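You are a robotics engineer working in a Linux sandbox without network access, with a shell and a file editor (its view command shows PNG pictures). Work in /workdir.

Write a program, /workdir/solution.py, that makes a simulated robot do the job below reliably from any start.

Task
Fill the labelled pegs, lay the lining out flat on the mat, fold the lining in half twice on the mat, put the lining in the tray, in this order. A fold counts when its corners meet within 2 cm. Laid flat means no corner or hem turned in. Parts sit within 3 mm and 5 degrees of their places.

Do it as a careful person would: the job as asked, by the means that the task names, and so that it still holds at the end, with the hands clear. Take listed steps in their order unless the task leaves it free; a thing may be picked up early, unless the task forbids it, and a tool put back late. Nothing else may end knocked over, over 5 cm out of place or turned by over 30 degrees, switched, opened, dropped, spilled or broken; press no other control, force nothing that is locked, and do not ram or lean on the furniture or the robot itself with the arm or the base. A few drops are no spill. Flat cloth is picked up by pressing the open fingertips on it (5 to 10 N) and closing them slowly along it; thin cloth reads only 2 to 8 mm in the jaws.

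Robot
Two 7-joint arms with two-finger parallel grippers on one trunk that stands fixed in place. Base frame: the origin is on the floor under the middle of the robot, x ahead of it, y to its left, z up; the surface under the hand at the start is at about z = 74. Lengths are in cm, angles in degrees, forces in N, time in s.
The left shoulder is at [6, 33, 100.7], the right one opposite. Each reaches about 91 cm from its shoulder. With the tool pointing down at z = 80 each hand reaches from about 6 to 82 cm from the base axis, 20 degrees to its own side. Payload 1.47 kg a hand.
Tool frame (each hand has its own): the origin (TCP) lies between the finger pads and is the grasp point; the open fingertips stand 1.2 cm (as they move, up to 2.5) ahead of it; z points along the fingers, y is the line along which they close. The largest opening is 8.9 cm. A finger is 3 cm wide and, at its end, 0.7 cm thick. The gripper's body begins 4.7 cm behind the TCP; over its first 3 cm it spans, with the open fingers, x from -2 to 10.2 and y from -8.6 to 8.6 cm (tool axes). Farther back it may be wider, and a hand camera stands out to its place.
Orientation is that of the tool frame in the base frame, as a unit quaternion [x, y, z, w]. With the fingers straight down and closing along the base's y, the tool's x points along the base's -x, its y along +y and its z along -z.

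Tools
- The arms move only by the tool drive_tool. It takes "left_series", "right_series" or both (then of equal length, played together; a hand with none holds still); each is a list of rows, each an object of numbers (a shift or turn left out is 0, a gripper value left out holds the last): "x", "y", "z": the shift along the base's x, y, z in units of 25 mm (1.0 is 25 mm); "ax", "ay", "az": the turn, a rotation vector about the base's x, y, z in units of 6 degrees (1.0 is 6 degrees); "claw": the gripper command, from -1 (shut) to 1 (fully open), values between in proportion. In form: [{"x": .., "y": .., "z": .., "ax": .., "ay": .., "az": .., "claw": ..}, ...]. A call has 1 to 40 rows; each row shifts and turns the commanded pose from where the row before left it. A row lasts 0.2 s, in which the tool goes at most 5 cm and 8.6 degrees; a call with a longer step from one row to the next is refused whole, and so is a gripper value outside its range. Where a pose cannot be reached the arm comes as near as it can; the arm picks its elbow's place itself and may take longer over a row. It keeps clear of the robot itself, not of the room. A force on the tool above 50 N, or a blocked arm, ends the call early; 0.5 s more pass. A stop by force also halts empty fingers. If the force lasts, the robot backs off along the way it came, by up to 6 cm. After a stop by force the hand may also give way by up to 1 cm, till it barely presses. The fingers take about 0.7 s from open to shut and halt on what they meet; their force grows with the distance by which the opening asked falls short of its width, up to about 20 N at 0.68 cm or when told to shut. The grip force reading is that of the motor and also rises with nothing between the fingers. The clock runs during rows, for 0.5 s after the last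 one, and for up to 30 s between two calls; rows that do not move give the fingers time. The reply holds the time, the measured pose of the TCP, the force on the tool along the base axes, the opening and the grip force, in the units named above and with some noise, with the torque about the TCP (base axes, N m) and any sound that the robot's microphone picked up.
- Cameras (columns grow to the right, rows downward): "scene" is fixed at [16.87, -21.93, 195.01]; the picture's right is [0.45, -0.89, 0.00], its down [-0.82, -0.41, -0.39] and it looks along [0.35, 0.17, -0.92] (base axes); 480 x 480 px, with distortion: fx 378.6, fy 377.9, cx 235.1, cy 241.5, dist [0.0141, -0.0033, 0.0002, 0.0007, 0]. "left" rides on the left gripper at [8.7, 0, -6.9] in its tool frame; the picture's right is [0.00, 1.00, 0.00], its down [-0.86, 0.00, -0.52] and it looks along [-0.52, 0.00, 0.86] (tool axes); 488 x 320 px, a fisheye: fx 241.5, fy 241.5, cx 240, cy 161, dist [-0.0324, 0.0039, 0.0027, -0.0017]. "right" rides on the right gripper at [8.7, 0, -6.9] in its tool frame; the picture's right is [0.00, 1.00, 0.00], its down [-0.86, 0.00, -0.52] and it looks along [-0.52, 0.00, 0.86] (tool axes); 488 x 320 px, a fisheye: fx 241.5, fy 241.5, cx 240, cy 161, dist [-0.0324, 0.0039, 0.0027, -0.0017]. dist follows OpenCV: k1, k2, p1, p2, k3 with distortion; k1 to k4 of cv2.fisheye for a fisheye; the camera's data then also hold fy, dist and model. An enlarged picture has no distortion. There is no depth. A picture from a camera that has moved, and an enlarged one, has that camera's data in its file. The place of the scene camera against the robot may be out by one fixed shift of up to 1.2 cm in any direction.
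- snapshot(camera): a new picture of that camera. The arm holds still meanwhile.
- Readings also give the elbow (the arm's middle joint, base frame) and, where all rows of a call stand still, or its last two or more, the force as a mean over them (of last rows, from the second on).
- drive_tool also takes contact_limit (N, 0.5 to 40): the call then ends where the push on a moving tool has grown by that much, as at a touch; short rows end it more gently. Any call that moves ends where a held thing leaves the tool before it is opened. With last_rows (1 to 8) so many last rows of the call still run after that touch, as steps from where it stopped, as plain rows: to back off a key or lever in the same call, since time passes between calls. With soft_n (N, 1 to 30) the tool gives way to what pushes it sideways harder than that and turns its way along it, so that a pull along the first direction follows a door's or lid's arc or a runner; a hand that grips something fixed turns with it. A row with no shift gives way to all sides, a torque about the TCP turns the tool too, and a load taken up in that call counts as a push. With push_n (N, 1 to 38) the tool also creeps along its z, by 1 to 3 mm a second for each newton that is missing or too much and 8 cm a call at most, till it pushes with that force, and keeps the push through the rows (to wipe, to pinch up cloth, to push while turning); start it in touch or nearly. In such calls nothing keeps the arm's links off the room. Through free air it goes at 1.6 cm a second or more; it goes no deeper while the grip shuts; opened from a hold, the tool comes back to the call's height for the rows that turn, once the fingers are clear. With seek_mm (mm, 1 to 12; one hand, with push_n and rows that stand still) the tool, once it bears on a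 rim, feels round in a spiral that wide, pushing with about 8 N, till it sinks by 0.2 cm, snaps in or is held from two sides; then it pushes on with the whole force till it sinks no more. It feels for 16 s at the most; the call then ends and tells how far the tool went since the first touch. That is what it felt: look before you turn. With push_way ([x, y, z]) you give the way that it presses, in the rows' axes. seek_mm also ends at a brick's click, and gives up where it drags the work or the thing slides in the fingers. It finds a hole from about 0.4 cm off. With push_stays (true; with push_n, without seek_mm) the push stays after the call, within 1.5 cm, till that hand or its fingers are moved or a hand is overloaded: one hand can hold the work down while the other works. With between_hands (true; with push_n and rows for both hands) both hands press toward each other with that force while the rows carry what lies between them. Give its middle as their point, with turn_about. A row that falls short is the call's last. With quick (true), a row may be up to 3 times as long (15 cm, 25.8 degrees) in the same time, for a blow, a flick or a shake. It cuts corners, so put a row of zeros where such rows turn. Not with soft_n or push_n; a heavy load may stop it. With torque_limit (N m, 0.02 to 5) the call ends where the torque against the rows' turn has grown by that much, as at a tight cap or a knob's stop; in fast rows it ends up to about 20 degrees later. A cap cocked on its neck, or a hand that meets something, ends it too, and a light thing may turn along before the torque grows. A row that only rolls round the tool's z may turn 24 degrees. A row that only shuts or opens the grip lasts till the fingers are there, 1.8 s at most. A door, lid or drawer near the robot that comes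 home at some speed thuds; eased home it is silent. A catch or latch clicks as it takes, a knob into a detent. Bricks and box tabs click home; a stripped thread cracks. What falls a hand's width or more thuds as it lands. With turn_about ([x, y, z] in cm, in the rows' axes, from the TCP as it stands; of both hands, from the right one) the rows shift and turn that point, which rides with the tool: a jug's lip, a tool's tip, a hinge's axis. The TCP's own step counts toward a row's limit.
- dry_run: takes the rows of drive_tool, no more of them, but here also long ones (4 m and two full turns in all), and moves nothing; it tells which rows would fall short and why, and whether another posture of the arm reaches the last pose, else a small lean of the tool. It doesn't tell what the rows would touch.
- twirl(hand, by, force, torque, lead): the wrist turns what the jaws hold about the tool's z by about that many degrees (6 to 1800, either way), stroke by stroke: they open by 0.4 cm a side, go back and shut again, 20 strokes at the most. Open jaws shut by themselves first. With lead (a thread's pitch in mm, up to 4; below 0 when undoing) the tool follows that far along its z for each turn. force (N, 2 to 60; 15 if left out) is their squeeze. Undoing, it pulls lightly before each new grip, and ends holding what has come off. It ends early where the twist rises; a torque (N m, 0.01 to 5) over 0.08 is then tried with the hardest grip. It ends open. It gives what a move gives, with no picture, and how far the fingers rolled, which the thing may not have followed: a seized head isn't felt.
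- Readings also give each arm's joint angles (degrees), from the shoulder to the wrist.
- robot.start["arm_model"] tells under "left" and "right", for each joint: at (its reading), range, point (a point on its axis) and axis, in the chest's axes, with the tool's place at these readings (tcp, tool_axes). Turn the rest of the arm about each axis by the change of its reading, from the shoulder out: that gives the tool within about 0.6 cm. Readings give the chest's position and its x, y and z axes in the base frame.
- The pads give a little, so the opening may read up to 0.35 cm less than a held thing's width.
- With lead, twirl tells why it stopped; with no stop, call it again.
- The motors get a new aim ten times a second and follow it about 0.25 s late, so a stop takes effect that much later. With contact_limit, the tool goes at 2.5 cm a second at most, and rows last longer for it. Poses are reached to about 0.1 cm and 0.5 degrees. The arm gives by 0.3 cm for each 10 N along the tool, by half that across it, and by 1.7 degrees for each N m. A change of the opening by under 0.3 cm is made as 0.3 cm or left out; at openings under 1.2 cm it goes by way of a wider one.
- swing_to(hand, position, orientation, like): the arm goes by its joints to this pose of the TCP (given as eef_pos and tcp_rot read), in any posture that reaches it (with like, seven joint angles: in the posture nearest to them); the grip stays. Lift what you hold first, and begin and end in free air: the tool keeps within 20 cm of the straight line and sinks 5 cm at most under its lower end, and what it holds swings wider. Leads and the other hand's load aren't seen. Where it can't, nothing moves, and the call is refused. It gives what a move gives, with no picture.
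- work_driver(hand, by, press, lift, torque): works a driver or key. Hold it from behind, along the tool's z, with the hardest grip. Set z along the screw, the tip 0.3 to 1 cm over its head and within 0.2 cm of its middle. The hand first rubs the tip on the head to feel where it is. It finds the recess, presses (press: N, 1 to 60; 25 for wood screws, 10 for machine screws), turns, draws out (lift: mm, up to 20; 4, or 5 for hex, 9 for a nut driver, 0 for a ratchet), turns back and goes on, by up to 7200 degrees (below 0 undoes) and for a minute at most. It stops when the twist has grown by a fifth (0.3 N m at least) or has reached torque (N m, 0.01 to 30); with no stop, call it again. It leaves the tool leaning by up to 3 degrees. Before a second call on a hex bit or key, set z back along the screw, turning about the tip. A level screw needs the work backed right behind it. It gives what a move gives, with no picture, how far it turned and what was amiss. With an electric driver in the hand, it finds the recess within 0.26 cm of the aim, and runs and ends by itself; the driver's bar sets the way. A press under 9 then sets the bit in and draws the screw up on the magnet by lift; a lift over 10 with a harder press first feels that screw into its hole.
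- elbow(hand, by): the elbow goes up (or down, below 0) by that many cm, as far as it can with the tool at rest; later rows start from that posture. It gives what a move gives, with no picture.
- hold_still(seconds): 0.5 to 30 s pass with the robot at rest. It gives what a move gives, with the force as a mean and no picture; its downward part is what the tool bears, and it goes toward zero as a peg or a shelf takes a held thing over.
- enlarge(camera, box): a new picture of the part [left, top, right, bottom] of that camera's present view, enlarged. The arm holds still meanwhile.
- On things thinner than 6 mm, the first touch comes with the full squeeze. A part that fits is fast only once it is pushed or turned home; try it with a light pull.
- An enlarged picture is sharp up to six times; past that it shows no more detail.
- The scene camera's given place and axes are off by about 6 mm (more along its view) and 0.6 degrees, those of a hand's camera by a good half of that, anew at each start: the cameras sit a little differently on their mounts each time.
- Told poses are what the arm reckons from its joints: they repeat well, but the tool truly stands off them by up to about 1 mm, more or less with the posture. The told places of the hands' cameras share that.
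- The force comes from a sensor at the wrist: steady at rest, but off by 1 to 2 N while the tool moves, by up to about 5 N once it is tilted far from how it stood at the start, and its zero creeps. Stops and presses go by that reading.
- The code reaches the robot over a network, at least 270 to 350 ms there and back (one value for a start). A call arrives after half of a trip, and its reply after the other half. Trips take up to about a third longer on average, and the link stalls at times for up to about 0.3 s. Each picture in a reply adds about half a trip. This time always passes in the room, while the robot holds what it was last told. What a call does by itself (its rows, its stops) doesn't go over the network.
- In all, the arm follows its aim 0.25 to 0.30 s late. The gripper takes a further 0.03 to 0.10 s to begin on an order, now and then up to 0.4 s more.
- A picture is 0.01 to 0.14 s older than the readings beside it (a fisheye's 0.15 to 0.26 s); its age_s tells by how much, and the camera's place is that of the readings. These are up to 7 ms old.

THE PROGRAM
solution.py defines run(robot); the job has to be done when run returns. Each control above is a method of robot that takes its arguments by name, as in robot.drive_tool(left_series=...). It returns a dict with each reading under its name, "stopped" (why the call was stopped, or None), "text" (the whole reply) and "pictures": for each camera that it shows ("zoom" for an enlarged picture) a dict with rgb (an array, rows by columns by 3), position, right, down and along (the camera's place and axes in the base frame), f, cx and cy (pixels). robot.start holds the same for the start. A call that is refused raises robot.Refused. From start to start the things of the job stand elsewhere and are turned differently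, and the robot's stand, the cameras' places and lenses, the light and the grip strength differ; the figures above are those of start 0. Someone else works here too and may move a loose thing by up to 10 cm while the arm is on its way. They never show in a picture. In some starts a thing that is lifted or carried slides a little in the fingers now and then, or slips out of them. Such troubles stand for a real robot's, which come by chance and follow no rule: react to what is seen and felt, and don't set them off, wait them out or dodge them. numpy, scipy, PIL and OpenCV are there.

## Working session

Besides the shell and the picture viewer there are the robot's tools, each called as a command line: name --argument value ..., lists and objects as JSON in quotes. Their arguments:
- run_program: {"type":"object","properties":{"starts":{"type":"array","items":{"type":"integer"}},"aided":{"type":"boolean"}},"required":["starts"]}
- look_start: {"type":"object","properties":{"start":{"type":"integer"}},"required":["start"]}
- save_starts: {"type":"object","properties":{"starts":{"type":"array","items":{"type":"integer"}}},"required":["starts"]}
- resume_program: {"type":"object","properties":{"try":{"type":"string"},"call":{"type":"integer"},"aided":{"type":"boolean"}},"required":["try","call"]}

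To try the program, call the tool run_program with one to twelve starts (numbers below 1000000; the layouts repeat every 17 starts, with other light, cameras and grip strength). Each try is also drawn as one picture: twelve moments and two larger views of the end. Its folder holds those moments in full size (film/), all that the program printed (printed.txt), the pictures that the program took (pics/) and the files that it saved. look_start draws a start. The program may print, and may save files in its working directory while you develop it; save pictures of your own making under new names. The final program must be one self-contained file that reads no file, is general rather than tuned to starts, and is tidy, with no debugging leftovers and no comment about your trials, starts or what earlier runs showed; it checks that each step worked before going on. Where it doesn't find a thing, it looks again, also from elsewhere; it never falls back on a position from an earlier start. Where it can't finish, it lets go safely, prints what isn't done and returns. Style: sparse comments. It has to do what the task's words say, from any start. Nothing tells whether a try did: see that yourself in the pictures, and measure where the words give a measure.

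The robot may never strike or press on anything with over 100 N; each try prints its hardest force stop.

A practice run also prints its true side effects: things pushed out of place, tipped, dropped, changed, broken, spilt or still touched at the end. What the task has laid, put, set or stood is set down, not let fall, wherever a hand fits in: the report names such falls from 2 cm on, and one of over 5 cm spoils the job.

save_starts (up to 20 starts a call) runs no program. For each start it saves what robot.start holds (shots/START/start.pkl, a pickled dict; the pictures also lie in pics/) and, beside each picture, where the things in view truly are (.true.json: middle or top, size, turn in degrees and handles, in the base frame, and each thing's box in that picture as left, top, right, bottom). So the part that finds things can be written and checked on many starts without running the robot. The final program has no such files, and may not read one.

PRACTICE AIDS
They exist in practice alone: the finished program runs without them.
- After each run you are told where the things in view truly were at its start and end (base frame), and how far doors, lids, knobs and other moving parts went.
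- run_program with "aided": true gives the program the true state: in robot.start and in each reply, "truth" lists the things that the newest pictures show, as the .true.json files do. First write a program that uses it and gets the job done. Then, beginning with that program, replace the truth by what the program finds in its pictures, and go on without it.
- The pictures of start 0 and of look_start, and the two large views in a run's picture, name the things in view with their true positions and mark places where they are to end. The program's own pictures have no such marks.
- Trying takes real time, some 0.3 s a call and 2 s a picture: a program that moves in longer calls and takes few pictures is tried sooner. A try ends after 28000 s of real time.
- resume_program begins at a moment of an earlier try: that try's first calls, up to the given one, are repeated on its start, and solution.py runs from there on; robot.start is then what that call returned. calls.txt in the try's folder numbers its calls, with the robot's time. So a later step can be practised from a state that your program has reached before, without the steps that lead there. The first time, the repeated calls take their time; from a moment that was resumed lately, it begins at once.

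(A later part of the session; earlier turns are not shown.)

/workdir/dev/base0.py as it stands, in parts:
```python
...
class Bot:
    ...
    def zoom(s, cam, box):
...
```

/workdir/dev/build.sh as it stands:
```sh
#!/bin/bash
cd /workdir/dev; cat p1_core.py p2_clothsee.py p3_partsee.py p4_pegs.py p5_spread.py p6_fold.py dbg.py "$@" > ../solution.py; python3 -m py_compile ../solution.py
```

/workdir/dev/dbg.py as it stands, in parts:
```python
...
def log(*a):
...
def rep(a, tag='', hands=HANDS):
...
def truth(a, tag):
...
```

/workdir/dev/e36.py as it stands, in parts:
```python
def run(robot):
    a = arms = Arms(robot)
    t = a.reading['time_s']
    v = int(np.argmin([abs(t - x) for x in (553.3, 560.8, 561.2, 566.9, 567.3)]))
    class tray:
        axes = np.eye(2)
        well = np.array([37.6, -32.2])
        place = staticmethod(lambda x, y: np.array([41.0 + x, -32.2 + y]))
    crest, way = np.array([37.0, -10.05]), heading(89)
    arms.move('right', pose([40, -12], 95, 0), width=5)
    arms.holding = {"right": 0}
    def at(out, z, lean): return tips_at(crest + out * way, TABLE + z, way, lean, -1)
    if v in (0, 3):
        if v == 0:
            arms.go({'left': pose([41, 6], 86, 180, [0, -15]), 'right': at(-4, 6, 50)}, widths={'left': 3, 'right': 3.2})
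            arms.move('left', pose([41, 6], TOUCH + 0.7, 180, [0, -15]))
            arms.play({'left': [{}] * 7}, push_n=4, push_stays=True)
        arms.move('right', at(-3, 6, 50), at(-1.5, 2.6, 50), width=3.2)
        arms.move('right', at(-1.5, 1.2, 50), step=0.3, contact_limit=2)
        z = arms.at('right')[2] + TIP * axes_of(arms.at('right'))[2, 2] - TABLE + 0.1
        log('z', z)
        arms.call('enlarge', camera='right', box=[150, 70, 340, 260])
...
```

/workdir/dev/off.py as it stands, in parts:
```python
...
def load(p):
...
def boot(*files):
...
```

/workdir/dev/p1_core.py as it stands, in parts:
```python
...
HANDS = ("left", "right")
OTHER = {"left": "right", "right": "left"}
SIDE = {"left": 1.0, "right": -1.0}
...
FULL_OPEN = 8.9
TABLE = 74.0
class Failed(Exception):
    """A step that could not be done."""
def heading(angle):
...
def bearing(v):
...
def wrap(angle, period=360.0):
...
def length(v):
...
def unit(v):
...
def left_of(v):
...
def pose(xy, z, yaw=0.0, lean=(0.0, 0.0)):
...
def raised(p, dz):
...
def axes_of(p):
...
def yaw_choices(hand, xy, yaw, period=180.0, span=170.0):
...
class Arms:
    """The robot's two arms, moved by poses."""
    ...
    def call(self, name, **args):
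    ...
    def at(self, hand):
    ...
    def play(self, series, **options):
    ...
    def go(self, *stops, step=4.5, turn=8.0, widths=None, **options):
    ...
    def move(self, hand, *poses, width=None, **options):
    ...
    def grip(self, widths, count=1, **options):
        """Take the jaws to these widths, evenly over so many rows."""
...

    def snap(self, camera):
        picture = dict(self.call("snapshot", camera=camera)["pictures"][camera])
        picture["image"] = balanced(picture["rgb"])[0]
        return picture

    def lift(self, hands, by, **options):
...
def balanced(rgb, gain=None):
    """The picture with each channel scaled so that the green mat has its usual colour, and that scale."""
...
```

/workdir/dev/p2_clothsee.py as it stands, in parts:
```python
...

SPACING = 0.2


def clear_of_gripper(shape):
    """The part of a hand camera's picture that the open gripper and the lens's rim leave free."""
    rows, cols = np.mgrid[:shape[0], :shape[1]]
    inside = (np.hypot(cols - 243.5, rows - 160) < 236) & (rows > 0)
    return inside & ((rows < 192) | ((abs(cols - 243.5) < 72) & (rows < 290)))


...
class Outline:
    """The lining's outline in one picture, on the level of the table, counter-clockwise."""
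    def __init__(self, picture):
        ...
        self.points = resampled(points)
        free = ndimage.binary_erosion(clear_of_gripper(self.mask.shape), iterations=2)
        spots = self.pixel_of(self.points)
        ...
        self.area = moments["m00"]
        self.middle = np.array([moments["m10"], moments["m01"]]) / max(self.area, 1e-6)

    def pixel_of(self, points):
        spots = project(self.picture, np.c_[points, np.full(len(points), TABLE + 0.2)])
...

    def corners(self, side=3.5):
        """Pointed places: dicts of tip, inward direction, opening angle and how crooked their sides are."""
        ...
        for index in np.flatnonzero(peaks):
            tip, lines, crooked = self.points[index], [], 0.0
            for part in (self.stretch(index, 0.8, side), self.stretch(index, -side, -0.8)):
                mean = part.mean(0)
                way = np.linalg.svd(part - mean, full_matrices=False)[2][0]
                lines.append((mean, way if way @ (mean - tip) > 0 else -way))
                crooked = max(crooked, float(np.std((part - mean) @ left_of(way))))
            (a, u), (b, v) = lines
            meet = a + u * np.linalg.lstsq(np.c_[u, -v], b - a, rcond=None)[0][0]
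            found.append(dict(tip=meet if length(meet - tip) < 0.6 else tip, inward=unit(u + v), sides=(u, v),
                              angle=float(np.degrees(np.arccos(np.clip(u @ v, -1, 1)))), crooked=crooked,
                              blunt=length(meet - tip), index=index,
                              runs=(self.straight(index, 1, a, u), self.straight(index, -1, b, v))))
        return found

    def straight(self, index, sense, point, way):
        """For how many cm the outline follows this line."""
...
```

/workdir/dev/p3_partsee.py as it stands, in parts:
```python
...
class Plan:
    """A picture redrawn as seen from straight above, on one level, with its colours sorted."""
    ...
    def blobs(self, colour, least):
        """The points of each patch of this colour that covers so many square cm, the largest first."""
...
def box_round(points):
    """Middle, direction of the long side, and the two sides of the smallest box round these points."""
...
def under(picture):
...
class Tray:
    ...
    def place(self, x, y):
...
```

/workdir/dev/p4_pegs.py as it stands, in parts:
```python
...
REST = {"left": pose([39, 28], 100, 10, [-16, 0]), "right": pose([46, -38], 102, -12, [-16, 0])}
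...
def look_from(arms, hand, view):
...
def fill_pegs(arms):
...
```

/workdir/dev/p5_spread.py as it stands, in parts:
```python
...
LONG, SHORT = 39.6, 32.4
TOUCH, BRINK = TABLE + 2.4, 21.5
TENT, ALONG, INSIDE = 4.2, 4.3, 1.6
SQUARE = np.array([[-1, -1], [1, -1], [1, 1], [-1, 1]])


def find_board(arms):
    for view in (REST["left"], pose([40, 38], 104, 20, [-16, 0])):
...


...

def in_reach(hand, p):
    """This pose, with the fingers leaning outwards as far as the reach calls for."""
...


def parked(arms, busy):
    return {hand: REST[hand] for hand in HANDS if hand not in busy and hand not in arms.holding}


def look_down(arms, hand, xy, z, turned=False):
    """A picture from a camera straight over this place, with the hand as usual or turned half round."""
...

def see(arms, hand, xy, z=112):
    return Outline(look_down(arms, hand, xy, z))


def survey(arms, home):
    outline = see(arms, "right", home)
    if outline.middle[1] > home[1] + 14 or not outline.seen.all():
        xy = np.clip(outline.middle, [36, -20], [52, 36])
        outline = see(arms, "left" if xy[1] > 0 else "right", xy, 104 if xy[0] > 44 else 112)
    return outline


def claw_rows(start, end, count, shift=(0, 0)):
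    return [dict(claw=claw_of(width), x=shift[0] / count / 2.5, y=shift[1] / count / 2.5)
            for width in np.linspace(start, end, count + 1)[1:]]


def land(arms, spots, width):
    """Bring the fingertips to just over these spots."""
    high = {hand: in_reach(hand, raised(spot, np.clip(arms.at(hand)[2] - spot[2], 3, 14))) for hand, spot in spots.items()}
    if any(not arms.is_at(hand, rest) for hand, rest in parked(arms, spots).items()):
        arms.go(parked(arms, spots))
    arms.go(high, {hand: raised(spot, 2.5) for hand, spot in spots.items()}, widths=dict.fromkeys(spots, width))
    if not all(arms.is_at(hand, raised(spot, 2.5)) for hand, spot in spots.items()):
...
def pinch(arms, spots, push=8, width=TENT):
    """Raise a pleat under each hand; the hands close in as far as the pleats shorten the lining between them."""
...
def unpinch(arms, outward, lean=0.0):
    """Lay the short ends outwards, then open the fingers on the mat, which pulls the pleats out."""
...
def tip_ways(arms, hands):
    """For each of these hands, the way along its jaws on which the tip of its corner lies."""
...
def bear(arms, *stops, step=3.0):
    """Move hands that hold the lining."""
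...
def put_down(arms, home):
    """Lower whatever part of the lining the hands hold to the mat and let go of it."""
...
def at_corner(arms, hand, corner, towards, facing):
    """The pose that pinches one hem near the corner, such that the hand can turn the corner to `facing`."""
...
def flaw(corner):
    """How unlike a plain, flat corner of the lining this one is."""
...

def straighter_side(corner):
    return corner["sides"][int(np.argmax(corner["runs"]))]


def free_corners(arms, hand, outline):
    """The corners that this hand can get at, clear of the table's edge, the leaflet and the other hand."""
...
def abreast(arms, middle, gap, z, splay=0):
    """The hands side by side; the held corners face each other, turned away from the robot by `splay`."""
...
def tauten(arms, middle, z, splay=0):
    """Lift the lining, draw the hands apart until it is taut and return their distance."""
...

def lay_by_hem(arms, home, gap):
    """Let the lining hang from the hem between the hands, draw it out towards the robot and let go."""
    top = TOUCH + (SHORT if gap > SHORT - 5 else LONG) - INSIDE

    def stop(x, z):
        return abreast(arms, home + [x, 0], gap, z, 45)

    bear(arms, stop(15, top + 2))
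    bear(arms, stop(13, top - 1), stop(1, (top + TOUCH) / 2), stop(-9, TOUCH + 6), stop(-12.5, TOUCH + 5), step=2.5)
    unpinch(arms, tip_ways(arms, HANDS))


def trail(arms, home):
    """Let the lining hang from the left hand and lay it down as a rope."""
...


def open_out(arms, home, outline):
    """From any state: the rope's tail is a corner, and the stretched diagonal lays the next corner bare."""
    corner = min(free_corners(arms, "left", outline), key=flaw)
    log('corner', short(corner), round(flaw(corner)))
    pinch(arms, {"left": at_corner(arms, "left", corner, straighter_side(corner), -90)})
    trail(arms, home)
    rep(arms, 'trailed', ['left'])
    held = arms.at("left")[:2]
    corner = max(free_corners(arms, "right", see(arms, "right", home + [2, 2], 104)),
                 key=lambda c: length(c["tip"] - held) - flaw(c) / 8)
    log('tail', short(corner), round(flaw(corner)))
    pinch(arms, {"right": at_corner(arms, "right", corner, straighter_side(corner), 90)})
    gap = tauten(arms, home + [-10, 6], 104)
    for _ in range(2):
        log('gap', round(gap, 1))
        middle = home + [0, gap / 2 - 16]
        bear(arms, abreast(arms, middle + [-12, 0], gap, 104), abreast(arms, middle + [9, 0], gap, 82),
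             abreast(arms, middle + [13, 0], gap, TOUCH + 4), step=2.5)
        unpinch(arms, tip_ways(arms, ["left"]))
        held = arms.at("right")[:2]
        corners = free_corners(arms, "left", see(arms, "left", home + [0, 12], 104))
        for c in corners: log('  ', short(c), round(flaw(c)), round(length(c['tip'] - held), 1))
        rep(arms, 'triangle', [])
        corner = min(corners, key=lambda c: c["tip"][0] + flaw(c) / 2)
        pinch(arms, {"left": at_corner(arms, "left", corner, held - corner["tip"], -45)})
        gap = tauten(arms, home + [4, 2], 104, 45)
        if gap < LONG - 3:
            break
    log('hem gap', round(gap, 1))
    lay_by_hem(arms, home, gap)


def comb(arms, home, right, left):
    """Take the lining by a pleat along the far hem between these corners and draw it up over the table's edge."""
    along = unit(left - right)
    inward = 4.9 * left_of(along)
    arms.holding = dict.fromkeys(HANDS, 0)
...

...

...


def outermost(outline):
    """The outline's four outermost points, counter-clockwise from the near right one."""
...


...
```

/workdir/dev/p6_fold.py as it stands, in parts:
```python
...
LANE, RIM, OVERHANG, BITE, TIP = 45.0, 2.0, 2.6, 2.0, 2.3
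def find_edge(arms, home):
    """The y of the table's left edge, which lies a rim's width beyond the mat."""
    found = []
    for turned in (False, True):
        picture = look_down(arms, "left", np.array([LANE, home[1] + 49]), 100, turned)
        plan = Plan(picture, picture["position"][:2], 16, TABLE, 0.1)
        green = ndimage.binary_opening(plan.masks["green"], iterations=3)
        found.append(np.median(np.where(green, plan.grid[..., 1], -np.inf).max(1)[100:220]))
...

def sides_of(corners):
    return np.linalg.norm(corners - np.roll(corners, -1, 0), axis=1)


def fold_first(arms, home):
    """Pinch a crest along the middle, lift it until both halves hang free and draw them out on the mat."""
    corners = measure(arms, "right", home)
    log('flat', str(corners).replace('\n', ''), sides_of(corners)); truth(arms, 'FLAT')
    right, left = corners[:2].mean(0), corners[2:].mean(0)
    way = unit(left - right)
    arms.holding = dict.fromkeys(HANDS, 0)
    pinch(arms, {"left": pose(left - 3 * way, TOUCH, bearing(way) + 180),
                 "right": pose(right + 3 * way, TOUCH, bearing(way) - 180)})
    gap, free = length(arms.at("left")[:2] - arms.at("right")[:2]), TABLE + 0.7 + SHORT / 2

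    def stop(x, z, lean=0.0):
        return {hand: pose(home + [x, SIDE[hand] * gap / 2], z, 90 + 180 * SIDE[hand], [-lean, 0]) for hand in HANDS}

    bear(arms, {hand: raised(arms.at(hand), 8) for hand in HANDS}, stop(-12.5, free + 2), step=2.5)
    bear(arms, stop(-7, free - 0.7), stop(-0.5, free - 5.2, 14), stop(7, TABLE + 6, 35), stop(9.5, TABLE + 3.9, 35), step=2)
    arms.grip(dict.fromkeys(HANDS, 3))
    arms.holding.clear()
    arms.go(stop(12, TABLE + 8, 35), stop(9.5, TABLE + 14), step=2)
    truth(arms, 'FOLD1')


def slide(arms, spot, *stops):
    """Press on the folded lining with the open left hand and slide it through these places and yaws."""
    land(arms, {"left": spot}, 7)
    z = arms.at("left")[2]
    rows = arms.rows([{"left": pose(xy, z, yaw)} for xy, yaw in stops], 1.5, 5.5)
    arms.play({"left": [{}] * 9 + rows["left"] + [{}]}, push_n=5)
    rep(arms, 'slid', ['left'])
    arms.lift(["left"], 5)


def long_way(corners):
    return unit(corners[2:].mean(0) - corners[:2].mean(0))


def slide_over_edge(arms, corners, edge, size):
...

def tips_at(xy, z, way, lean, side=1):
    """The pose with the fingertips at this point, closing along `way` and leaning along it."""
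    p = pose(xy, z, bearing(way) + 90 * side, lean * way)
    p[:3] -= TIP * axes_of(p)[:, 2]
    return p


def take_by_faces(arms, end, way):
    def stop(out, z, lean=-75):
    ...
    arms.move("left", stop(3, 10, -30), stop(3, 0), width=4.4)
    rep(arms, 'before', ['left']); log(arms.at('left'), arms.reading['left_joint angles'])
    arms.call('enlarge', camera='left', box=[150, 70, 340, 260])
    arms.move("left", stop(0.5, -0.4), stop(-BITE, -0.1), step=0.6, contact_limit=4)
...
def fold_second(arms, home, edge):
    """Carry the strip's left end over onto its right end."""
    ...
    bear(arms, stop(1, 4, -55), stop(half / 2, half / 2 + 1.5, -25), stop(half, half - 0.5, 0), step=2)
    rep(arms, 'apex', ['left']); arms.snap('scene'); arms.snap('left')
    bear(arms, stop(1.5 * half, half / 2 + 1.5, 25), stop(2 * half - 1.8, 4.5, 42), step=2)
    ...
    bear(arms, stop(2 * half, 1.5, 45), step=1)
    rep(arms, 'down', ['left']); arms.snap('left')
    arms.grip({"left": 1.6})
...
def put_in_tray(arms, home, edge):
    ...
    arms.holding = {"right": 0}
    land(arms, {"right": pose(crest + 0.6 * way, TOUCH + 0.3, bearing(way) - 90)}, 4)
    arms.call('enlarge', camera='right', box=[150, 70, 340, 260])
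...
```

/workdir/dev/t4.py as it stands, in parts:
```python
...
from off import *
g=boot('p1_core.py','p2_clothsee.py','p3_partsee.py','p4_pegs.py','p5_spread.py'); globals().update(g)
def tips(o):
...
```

```bash
cd /workdir/dev; cp p5_spread.py old2_p5.py; cp p6_fold.py old2_p6.py; python3 - <<'E'
import re
s=open('p2_clothsee.py').read()
s=s.replace('''def clear_of_gripper(shape):
    """The part of a hand camera's picture that the open gripper and the lens's rim leave free."""
    rows, cols = np.mgrid[:shape[0], :shape[1]]
''','''def clear_of_gripper(picture):
    """The part of a hand camera's picture that the open gripper and the lens's rim leave free."""
    rows, cols = np.mgrid[:picture["rgb"].shape[0], :picture["rgb"].shape[1]]
    if picture.get("model") != "fisheye":
        return rows >= 0
''').replace("clear_of_gripper(self.mask.shape)","clear_of_gripper(picture)")
s=s.replace('''            tip, lines, crooked = self.points[index], [], 0.0
            for part in (self.stretch(index, 0.8, side), self.stretch(index, -side, -0.8)):
                mean = part.mean(0)
                way = np.linalg.svd(part - mean, full_matrices=False)[2][0]
                lines.append((mean, way if way @ (mean - tip) > 0 else -way))
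                crooked = max(crooked, float(np.std((part - mean) @ left_of(way))))
            (a, u), (b, v) = lines
            meet = a + u * np.linalg.lstsq(np.c_[u, -v], b - a, rcond=None)[0][0]
            found.append(dict(tip=meet if length(meet - tip) < 0.6 else tip, inward=unit(u + v), sides=(u, v),
                              angle=float(np.degrees(np.arccos(np.clip(u @ v, -1, 1)))), crooked=crooked,
                              blunt=length(meet - tip), index=index,
                              runs=(self.straight(index, 1, a, u), self.straight(index, -1, b, v))))
        return found
''','''            found.append(self.corner(index, 0.8, 3.5))
        return found

    def corner(self, index, start, end):
        """The corner at this point, from lines through the outline so many cm to either side of it."""
        tip, lines, crooked = self.points[index], [], 0.0
        for part in (self.stretch(index, start, end), self.stretch(index, -end, -start)):
            mean = part.mean(0)
            way = np.linalg.svd(part - mean, full_matrices=False)[2][0]
            lines.append((mean, way if way @ (mean - tip) > 0 else -way))
            crooked = max(crooked, float(np.std((part - mean) @ left_of(way))))
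        (a, u), (b, v) = lines
        meet = a + u * np.linalg.lstsq(np.c_[u, -v], b - a, rcond=None)[0][0]
        return dict(tip=meet if length(meet - tip) < 0.6 else tip, inward=unit(u + v), sides=(u, v), crooked=crooked,
                    angle=float(np.degrees(np.arccos(np.clip(u @ v, -1, 1)))),
                    blunt=np.linalg.norm(self.points - meet, axis=1).min(),
                    runs=(self.straight(index, 1, a, u), self.straight(index, -1, b, v)))

    def outermost(self):
        """The indices of the four outermost points, counter-clockwise from the near right one."""
        yaw = wrap(box_round(self.points)[1], 90)
        return [np.argmax(self.points @ heading(yaw + turn)) for turn in (-135, -45, 45, 135)]
''').replace("def corners(self, side=3.5):","def corners(self):").replace('''        found = []
        for index in np.flatnonzero(peaks):
            found.append(self.corner(index, 0.8, 3.5))
        return found
''','''        return [self.corner(index, 0.8, 3.5) for index in np.flatnonzero(peaks)]
''')
open('p2_clothsee.py','w').write(s)

s=open('p1_core.py').read()
s=s.replace('''    def snap(self, camera):
        picture = dict(self.call("snapshot", camera=camera)["pictures"][camera])
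        picture["image"] = balanced(picture["rgb"])[0]
        return picture
''','''    def snap(self, camera, box=None):
        if box is None:
            picture = dict(self.call("snapshot", camera=camera)["pictures"][camera])
        else:
            picture = dict(self.call("enlarge", camera=camera, box=box)["pictures"]["zoom"])
        picture["image"] = balanced(picture["rgb"])[0]
        return picture
''')
open('p1_core.py','w').write(s)

s=open('p5_spread.py').read()
a=s.index('def find_board'); b=s.index('def in_reach')
s=s[:a]+'''def find_board(arms, edge=np.inf):
    """The middle of the board's right end, and the way to its left end, which may overhang the table's edge."""
    for view in (REST["left"], pose([40, 38], 104, 20, [-16, 0])):
        picture = look_from(arms, "left", view)
        plan = Plan(picture, under(picture), 26, TABLE + 0.8, 0.2)
        plan.near &= (plan.grid[..., 0] > 23) & (plan.grid[..., 1] < edge - 1.5)
        for points in plan.blobs("wood", 90):
            middle, yaw, long, short = box_round(points)
            yaw = 90 + wrap(yaw - 90, 180)
            if long < 27 and (long > 21 or points[:, 1].max() > edge - 2) and abs(short - 7.5) < 1.5:
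                return middle - long / 2 * heading(yaw), yaw
    raise Failed("the board is not in view")


def slide_board(arms, board, goal):
    """Take the board by its long edges and slide it to this place of its right end and this yaw."""
    grasp, release = (pose(end + 8 * heading(yaw), TABLE + 1.75, yaw) for end, yaw in (board, goal))
    arms.move("left", raised(grasp, 8), raised(grasp, 2), width=FULL_OPEN)
    arms.move("left", grasp, step=0.5, contact_limit=4)
    if arms.at("left")[2] < grasp[2] + 0.45:
        arms.grip({"left": 6.8}, 3)
        arms.move("left", raised(release, 0.2), step=1.5)
        arms.grip({"left": FULL_OPEN}, 2)
    arms.lift(["left"], 9)


def move_board(arms, goal, edge=np.inf):
    for _ in range(4):
        board = find_board(arms, edge)
        log('board', board, goal)
        if length(board[0] - goal[0]) < 2 and abs(board[1] - goal[1]) < 10:
            return
        slide_board(arms, board, goal)
    raise Failed("the board does not slide to its place")


'''+s[b:]

a=s.index('def see('); b=s.index('def claw_rows')
s=s[:a]+'''def see(arms, hand, xy, z=112):
    return Outline(look_down(arms, hand, xy, z))


def closer(arms, hand, outline):
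    """The same outline from an enlarged picture, if that holds all of it."""
    if not outline.seen.all():
        return outline
    low, high = outline.pixels.min(0) - 14, outline.pixels.max(0) + 14
    sharper = Outline(arms.snap(hand, [int(v) for v in np.clip(np.r_[low, high], 0, [487, 319, 487, 319])]))
    return sharper if sharper.seen.all() else outline


def survey(arms, home):
    hand, outline = "right", see(arms, "right", home)
    if outline.middle[1] > home[1] + 14 or not outline.seen.all():
        xy = np.clip(outline.middle, [36, -20], [52, 36])
        hand = "left" if xy[1] > 0 else "right"
        outline = see(arms, hand, xy, 104 if xy[0] > 44 else 112)
    return closer(arms, hand, outline)


'''+s[b:]

s=s.replace('''def straighter_side(corner):
    return corner["sides"][int(np.argmax(corner["runs"]))]
''','''def better_side(corner, outline):
    """The corner's straighter side, or the one that seems the longer where both are straight."""
    if min(corner["runs"]) < 9:
        return corner["sides"][int(np.argmax(corner["runs"]))]
    return max(corner["sides"], key=lambda side: ((outline.points - corner["tip"]) @ side).max())
''')
a=s.index('def lay_by_hem'); b=s.index('def trail')
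s=s[:a]+'''def lay_by_hem(arms, home, gap):
    """Let the lining hang from the hem between the hands, draw it out towards the robot and let go."""
    top = TOUCH + SHORT - INSIDE

    def stop(x, z):
        return abreast(arms, home + [x, 0], gap, z, 45)

    bear(arms, stop(15, top + 2))
    bear(arms, stop(13, top - 1), stop(1, (top + TOUCH) / 2), stop(-9, TOUCH + 6), stop(-12, TOUCH + 5), step=2.5)
    unpinch(arms, tip_ways(arms, HANDS))


'''+s[b:]
a=s.index('def open_out'); b=s.index('def comb')
s=s[:a]+'''def open_out(arms, home, outline):
    """From any state: the rope's tail is a corner, and the stretched diagonal lays the next corner bare."""
    corner = min(free_corners(arms, "left", outline), key=lambda c: flaw(c) + c["tip"][0] / 3)
    log('corner', short(corner), round(flaw(corner)))
    pinch(arms, {"left": at_corner(arms, "left", corner, better_side(corner, outline), -90)})
    trail(arms, home)
    rep(arms, 'trailed', ['left'])
    held, outline = arms.at("left")[:2], see(arms, "right", home + [2, 2], 104)
    corner = max(free_corners(arms, "right", outline), key=lambda c: length(c["tip"] - held) - flaw(c) / 8)
    log('tail', short(corner), round(flaw(corner)))
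    pinch(arms, {"right": at_corner(arms, "right", corner, corner["sides"][int(np.argmax(corner["runs"]))], 90)})
    gap = tauten(arms, home + [-10, 6], 104)
    for _ in range(2):
        log('gap', round(gap, 1))
        middle = home + [0, gap / 2 - 16]
        bear(arms, abreast(arms, middle + [-12, 0], gap, 104), abreast(arms, middle + [9, 0], gap, 82),
             abreast(arms, middle + [13, 0], gap, TOUCH + 4), step=2.5)
        unpinch(arms, tip_ways(arms, ["left"]))
        held = arms.at("right")[:2]
        corners = free_corners(arms, "left", see(arms, "left", home + [0, 12], 104))
        for c in corners: log('  ', short(c), round(flaw(c)), round(length(c['tip'] - held), 1))
        rep(arms, 'triangle', [])
        corners = [c for c in corners if 31 < length(c["tip"] - held) < 39.5 and c["tip"][0] < held[0] - 10]
        if not corners:
            unpinch(arms, tip_ways(arms, ["right"]))
            raise Failed("no long hem lies bare")
        corner = min(corners, key=lambda c: c["tip"][0] + flaw(c) / 2)
        pinch(arms, {"left": at_corner(arms, "left", corner, held - corner["tip"], -45)})
        gap = tauten(arms, home + [4, 2], 104, 45)
        if gap < LONG - 3:
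            break
    log('hem gap', round(gap, 1))
    lay_by_hem(arms, home, gap)


'''+s[b:]
a=s.index('def outermost')
s=s[:a]+'''def sides_of(corners):
    return np.linalg.norm(corners - np.roll(corners, -1, 0), axis=1)


class Sheet:
    """How a spread lining differs from a flat one. Its corners run counter-clockwise from the near right one."""

    def __init__(self, outline):
        self.outline = outline
        corners = [outline.corner(index, 2.6, 7) for index in outline.outermost()]
        self.tips = np.array([corner["tip"] for corner in corners])
        self.plain = np.array([c["blunt"] < 0.75 and abs(c["angle"] - 90) < 9 and c["crooked"] < 0.15 for c in corners])
        self.inward = [corner["inward"] for corner in corners]
        shares = sides_of(self.tips) / [SHORT, LONG, SHORT, LONG]
        scale = np.clip(shares.max(), 0.98, 1.02)
        self.lack = (1 - shares / scale) * [SHORT, LONG, SHORT, LONG]
        self.share = outline.area / (LONG * SHORT * scale ** 2)
        skew = length(self.tips[2] - self.tips[0]) - length(self.tips[3] - self.tips[1])
        self.full = self.lack.max() < 1 and self.share > 0.965 and abs(skew) < 2
        hem = self.tips[2] - self.tips[1]
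        marks = self.tips[1] + np.linspace(0.15, 0.85, 8)[:, None] * hem
        crooked = np.linalg.norm(outline.points - marks[:, None], axis=2).min(1).max()
        self.spread = self.share > 0.68 and crooked < 2 and length(hem) > SHORT + 1 and abs(bearing(hem) - 90) < 25
        log('  share', round(self.share, 3), 'lack', self.lack, 'skew', round(skew, 1), 'hem', round(crooked, 1), 'spread' * int(self.spread),
            [f"{'+' if p else '-'}{c['blunt']:.1f}/{c['angle']:.0f}/{c['crooked']:.2f}" for c, p in zip(corners, self.plain)])


def stretch(arms, home, corners):
    """Press on the two corners that lie too close together by the most, and draw them to their places."""
    wanted = home + SQUARE * [SHORT / 2, LONG / 2]
    pair = max([(2, 0), (3, 1), (2, 1), (3, 0)],
               key=lambda p: length(wanted[p[0]] - wanted[p[1]]) - length(corners[p[0]] - corners[p[1]]))
    spots, series = {}, {}
    for hand, k, other in zip(HANDS, pair, pair[::-1]):
        inward = 2.2 * unit(corners[3 - k] - corners[k]) + 1.1 * unit(corners[k ^ 1] - corners[k])
        spots[hand] = pose(corners[k] + inward, TOUCH, 90 * SIDE[hand])
        x, y = wanted[k] - corners[k] + 0.5 * unit(wanted[k] - wanted[other])
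        series[hand] = [{}] * 7 + [dict(x=x / 2.5 / 12, y=y / 2.5 / 12)] * 12
    log('pair', pair)
    land(arms, spots, 0)
    arms.play(series, push_n=4)
    rep(arms, 'stretched')
    arms.lift(HANDS, 6)


def brush(arms, sheet, k):
    """Brush outwards just over this corner, which opens a flap, while the other hand holds the lining down."""
    hand, way = "right" if k < 2 else "left", -unit(sheet.tips[3 - k] - sheet.tips[k]) - unit(sheet.tips[k ^ 1] - sheet.tips[k])
    way, tip = unit(way), sheet.tips[k]
    tip = np.linalg.solve([unit(sheet.tips[k] - sheet.tips[3 - k]), unit(sheet.tips[k] - sheet.tips[k ^ 1])],
                          [(sheet.outline.stretch(sheet.outline.outermost()[k], -8, 8) @ unit(tip - sheet.tips[j])).max() for j in (3 - k, k ^ 1)])
    depth = np.linalg.norm(sheet.outline.points - tip, axis=1).min()
    yaw = min(yaw_choices(hand, tip, bearing(way) + 90, span=176), key=lambda y: abs(tip[0] - 9 * heading(y)[0] - 40))

    def stop(back):
        p = tips_at(tip - back * way, TOUCH - TIP, way, 22)
        return np.r_[p[:3], yaw, p[4:]]

    anchor = tip - 33 * way
    land(arms, {hand: stop(2 * depth + 3),
                OTHER[hand]: pose(anchor, TOUCH, min(yaw_choices(OTHER[hand], anchor, yaw), key=abs))}, 0)
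    arms.play({OTHER[hand]: [{}] * 8}, push_n=4, push_stays=True)
    arms.move(hand, raised(stop(0.5), 0.4), step=0.6)
    rep(arms, 'brushed')
    arms.lift(HANDS, 6)


def remedy(sheet, done):
    """The next step for a spread lining, given the steps that were done since it was opened out."""
    since_comb = done[len(done) - done[::-1].index("comb"):] if "comb" in done else None
    near_plain, far_plain = sheet.plain[[0, 3]].all(), sheet.plain[[1, 2]].all()
    if since_comb is None and not (near_plain and sheet.lack[[0, 2]].max() < 1.5):
        return "comb"
    recent = done if since_comb is None else since_comb
    if not sheet.full and recent.count("stretch") < 2 + 2 * sheet.plain.all():
        return "stretch"
    for k in np.flatnonzero(~sheet.plain):
        if k not in recent:
            return k
    if done.count("comb") < 2 and far_plain or since_comb is None:
        return "comb"
    return "open"


def lay_flat(arms, home):
    done = []
    for _ in range(ROUNDS):
        try:
            outline = survey(arms, home)
            rep(arms, 'LOOK', [])
            sheet = Sheet(outline)
            if sheet.full and sheet.plain.all():
                return
            step = remedy(sheet, done) if sheet.spread else "open"
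            log('STEP', step)
            done = [] if step == "open" else done + [step]
            if step == "open":
                open_out(arms, home, outline)
            elif step == "comb":
                comb(arms, home, *sheet.tips[1:3])
            elif step == "stretch":
                stretch(arms, home, sheet.tips)
            else:
                brush(arms, sheet, step)
        except Failed as trouble:
            log('TROUBLE', trouble)
            put_down(arms, home)
    raise Failed("the lining does not lie flat")
'''
s=s.replace("SQUARE = np","TIP = 2.3\nROUNDS = 22\nSQUARE = np")
s=s.replace('''def parked(''','''def tips_at(xy, z, way, lean, side=1):
    """The pose with the fingertips at this point, closing along `way` and leaning along it."""
    p = pose(xy, z, bearing(way) + 90 * side, lean * way)
    p[:3] -= TIP * axes_of(p)[:, 2]
    return p


def parked(''')
open('p5_spread.py','w').write(s)
E
grep -n "outermost\|sides_of\|TIP" p6_fold.py
```

```text
5:LANE, RIM, OVERHANG, BITE, TIP = 45.0, 2.0, 2.6, 2.0, 2.3
21:    """The outermost corners as the mean of two opposite views, which cancels the camera's errors."""
22:    return np.mean([outermost(Outline(look_down(arms, hand, np.asarray(xy), z, turned))) for turned in (False, True)], axis=0)
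25:def sides_of(corners):
32:    log('flat', str(corners).replace('\n', ''), sides_of(corners)); truth(arms, 'FLAT')
75:        log('piece', str(corners).replace('\n', ''), sides_of(corners), 'end', end); truth(arms, 'SLIDE')
84:    p[:3] -= TIP * axes_of(p)[:, 2]
134:    log('ready', str(corners).replace('\n', ''), sides_of(corners))
```

```bash
cd /workdir/dev; python3 - <<'E'
s=open('p2_clothsee.py').read()
s=s.replace('''        yaw = wrap(box_round(self.points)[1], 90)
        return [np.argmax(self.points @ heading(yaw + turn)) for turn in (-135, -45, 45, 135)]
''','''        return (self.points @ (SQUARE @ self.axes).T).argmax(0)
''').replace('''        self.middle = np.array([moments["m10"], moments["m01"]]) / max(self.area, 1e-6)
''','''        self.middle = np.array([moments["m10"], moments["m01"]]) / max(self.area, 1e-6)
        self.axes = heading(wrap(box_round(self.points)[1], 90) + np.array([0, 90])).T
''').replace("SPACING = 0.2\n","SPACING = 0.2\nSQUARE = np.array([[-1, -1], [1, -1], [1, 1], [-1, 1]])\n")
open('p2_clothsee.py','w').write(s)
s=open('p5_spread.py').read()
s=s.replace("SQUARE = np.array([[-1, -1], [1, -1], [1, 1], [-1, 1]])\n","")
s=s.replace('''        corners = [outline.corner(index, 2.6, 7) for index in outline.outermost()]
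        self.tips = np.array([corner["tip"] for corner in corners])
''','''        indices = outline.outermost()
        corners = [outline.corner(index, 2.6, 7) for index in indices]
        self.points = outline.points[indices]
''').replace('''        self.inward = [corner["inward"] for corner in corners]
''','''        boxed = [(outline.stretch(index, -12, 12) @ outline.axes.T * signs).max(0) * signs @ outline.axes
                 for index, signs in zip(indices, SQUARE)]
        self.tips = np.where(self.plain[:, None], [corner["tip"] for corner in corners], boxed)
''')
s=s.replace('''def stretch(arms, home, corners):''','''def stretch(arms, home, sheet):''').replace('''    wanted = home + SQUARE * [SHORT / 2, LONG / 2]
    pair''','''    corners, wanted = sheet.tips, home + SQUARE * [SHORT / 2, LONG / 2]
    pair''').replace("pose(corners[k] + inward, TOUCH, 90 * SIDE[hand])","pose(sheet.points[k] + inward, TOUCH, 90 * SIDE[hand])").replace("stretch(arms, home, sheet.tips)","stretch(arms, home, sheet)")
a=s.index('    hand, way = "right" if k < 2'); b=s.index('    depth = np.linalg')
s=s[:a]+'''    hand, tip, way = "right" if k < 2 else "left", sheet.tips[k], unit(SQUARE[k] @ sheet.outline.axes)
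'''+s[b:]
s=s.replace("tips_at(tip - back * way, TOUCH - TIP, way, 22)","tips_at(tip - back * way, TABLE, way, 10)").replace("raised(stop(0.5), 0.4)","raised(stop(0.3), 0.45)")
open('p5_spread.py','w').write(s)

s=open('p6_fold.py').read()
s=s.replace("LANE, RIM, OVERHANG, BITE, TIP = 45.0, 2.0, 2.6, 2.0, 2.3","LANE, RIM, OVERHANG, BITE = 45.0, 2.0, 2.6, 2.0")
s=s.replace('''    return np.mean([outermost(Outline(look_down(arms, hand, np.asarray(xy), z, turned))) for turned in (False, True)], axis=0)


def sides_of(corners):
    return np.linalg.norm(corners - np.roll(corners, -1, 0), axis=1)
''','''    views = [Outline(look_down(arms, hand, np.asarray(xy), z, turned)) for turned in (False, True)]
    return np.mean([outline.points[outline.outermost()] for outline in views], axis=0)
''')
a=s.index('def tips_at'); b=s.index('def take_by_faces'); s=s[:a]+s[b:]
a=s.index('    land(arms, {"right": pose(crest')
s=s[:a]+'''    land(arms, {"right": pose(crest + 0.15 * way, TOUCH + 0.3, bearing(way) - 90)}, 3.1)
    arms.play({"right": [{}] * 7 + claw_rows(3.1, 0, 6, 1.25 * way) + [{}]}, push_n=6)
    rep(arms, 'crest', ['right'])
    arms.call('enlarge', camera='right', box=[150, 70, 340, 260])

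    def stop(y, z, lean):
        return {"right": tips_at(tray.place(-3.8, y), TABLE + z, tray.axes[1], lean, -1)}

    bear(arms, stop(21, 4, 20), stop(15, 6, 40), stop(0, 5.5, 40), stop(-5.8, 4, 35), stop(-8.3, 2, 35), step=1.5)
    rep(arms, 'laid', ['right'])
    arms.grip({"right": 2})
    arms.holding.clear()
    arms.go(stop(-10, 5.5, 35), stop(-11, 14, 10), step=1.5)
    see(arms, "right", tray.well, 100)
    truth(arms, 'TRAY')
'''
s=s.replace("; arms.snap('scene'); arms.snap('left')","").replace("rep(arms, 'down', ['left']); arms.snap('left')","rep(arms, 'down', ['left'])")
s=s.replace('''; log(arms.at('left'), arms.reading['left_joint angles'])
    arms.call('enlarge', camera='left', box=[150, 70, 340, 260])''','').replace('''contact_limit=4)
    arms.call('enlarge', camera='left', box=[150, 70, 340, 260])''','contact_limit=4)')
open('p6_fold.py','w').write(s)
open('e37.py','w').write('''def run(robot):
    a = Arms(robot)
    try:
        tray = fill_pegs(a)
        home = np.array([40.0, tray.middle[1] + 36.5])
        board = find_board(a)
        move_board(a, (board[0] + [0, np.clip(home[1] + 30 - board[0][1], 0, 15)], board[1]), home[1] + 51.5)
        log('CLOTH', a.reading['time_s'])
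        lay_flat(a, home)
        edge = find_edge(a, home)
        fold_first(a, home)
        fold_second(a, home, edge)
        put_in_tray(a, home, edge)
        move_board(a, board, edge)
    except Failed as e:
        log('FAILED', e)
        print('FAILED', e)
        a.snap('scene')
    print(a.reading['time_s'], round(_t.time()-_T0))
''')
E
./build.sh e37.py; cd ..; python3 - <<'E'
import sys,re; sys.path.insert(0,'/workdir/dev')
from off import *
g=boot('p1_core.py','p2_clothsee.py','p3_partsee.py','p4_pegs.py','p5_spread.py'); g['log']=print; globals().update(g)
for p in sorted(glob.glob('runs/051_start4/pics/*zoom.png')+glob.glob('runs/049_start[479]/pics/*zoom.png'))[:14]:
    pic=load(p); pic['image']=balanced(pic['rgb'])[0]
    o=Outline(pic)
    if o.area<800: continue
    print(p[5:],o.seen.all(),end=''); s=Sheet(o); print('    ->',remedy(s,[]),remedy(s,['comb']))
for p in open('/workdir/tmp/z.txt').read().split()[::2]:
    pic=load(p); pic['image']=balanced(pic['rgb'])[0]
    edge=56 if 'start9' in p or 'start4' in p else 46
    plan = Plan(pic, np.array([32.,42]), 22, TABLE + 0.8, 0.2); plan.near &= (plan.grid[..., 0] > 23)&(plan.grid[..., 1] < edge-1.5)
    print(p[-24:],[(np.round(b[0],1).tolist(),*np.round(b[1:],1).tolist()) for b in map(box_round,plan.blobs('wood',90))])
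E
```

```text
049_start4/pics/218_zoom.png True  share 0.976 lack [0.5  0.24 0.   1.34] skew 1.8 hem 0.9 spread ['-0.8/90/0.14', '+0.2/96/0.04', '+0.2/89/0.09', '+0.4/92/0.03']
    -> comb stretch
049_start4/pics/226_zoom.png True  share 0.98 lack [0.33 0.7  0.   0.27] skew 1.5 hem 0.5 spread ['+0.4/88/0.05', '+0.2/94/0.04', '+0.3/87/0.07', '+0.2/90/0.03']
    -> comb comb
049_start7/pics/212_zoom.png True  share 0.769 lack [10.44  1.15  0.    2.55] skew -3.2 hem 2.1  ['-0.1/110/0.26', '+0.2/92/0.04', '+0.3/89/0.10', '-1.9/68/0.18']
    -> comb stretch
049_start7/pics/227_zoom.png True  share 0.938 lack [-0.26  3.27  0.14  0.84] skew -1.8 hem 0.7 spread ['+0.1/95/0.04', '+0.3/88/0.06', '-0.3/95/0.22', '+0.2/91/0.04']
    -> stretch stretch
049_start7/pics/235_zoom.png True  share 0.934 lack [-0.15  3.18  0.13  0.98] skew -1.9 hem 0.7 spread ['+0.2/94/0.03', '+0.5/89/0.05', '-0.2/98/0.25', '+0.2/91/0.04']
    -> stretch stretch
049_start7/pics/250_zoom.png True  share 0.881 lack [-0.05  2.13 -0.19  4.5 ] skew 1.8 hem 0.7 spread ['-1.2/107/0.15', '+0.4/88/0.04', '-1.5/81/0.17', '+0.1/89/0.10']
    -> comb stretch
049_start9/pics/207_zoom.png True  share 0.904 lack [0.   1.28 1.09 1.58] skew 0.7 hem 1.9 spread ['-0.2/121/0.15', '-1.0/127/0.13', '+0.1/93/0.04', '-0.6/119/0.36']
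    -> comb stretch
049_start9/pics/264_zoom.png True  share 0.931 lack [-0.04  5.24  0.6   1.  ] skew -3.2 hem 0.4 spread ['+0.2/91/0.04', '+0.5/90/0.04', '+0.6/90/0.05', '+0.4/92/0.09']
    -> stretch stretch
049_start9/pics/289_zoom.png True  share 0.939 lack [1.79 0.05 0.   0.93] skew 1.3 hem 0.9 spread ['-0.9/92/0.15', '-0.9/88/0.04', '-1.5/91/0.03', '+0.3/93/0.09']
    -> comb stretch
051_start4/pics/250_zoom.png True  share 0.837 lack [2.74 0.   6.5  0.22] skew -2.4 hem 1.1 spread ['+0.3/91/0.03', '-0.5/86/0.20', '+0.7/86/0.10', '+0.1/91/0.03']
    -> comb stretch
051_start4/pics/258_zoom.png True  share 0.909 lack [0.   0.26 2.77 1.23] skew 3.7 hem 0.3 spread ['-0.5/81/0.03', '+0.2/87/0.05', '-0.8/79/0.19', '+0.1/91/0.03']
    -> comb stretch
051_start4/pics/266_zoom.png True  share 0.923 lack [0.   1.   1.34 1.6 ] skew 2.2 hem 0.3 spread ['+0.4/82/0.03', '+0.1/88/0.06', '+0.6/83/0.11', '+0.2/89/0.03']
    -> stretch stretch
start0/pics/194_left.png [([28.7, 34.6], 90.0, 19.6, 7.8)]
start1/pics/157_left.png [([29.6, 34.1], 90.0, 20.6, 7.6)]
start1/pics/271_left.png [([29.6, 34.1], 90.0, 20.6, 7.6)]
start3/pics/188_left.png [([30.4, 34.8], 77.8, 21.3, 7.8)]
start5/pics/175_left.png [([29.4, 35.0], 90.0, 18.8, 7.6)]
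start7/pics/156_left.png [([28.2, 34.0], 93.8, 21.3, 8.3)]
start7/pics/273_left.png [([28.7, 34.0], 94.9, 21.4, 7.6)]
start8/pics/196_left.png [([29.4, 34.3], 90.0, 20.2, 7.6)]
start8/pics/243_left.png [([29.2, 34.3], 90.0, 20.2, 8.0)]
start8/pics/336_left.png [([29.4, 34.3], 90.0, 20.2, 7.6)]
start9/pics/231_left.png [([28.7, 44.4], 90.0, 20.0, 7.8)]
tart11/pics/228_left.png [([30.5, 34.3], 93.5, 20.7, 7.5)]
tart12/pics/159_left.png [([31.3, 35.0], 79.7, 20.3, 7.7)]
```

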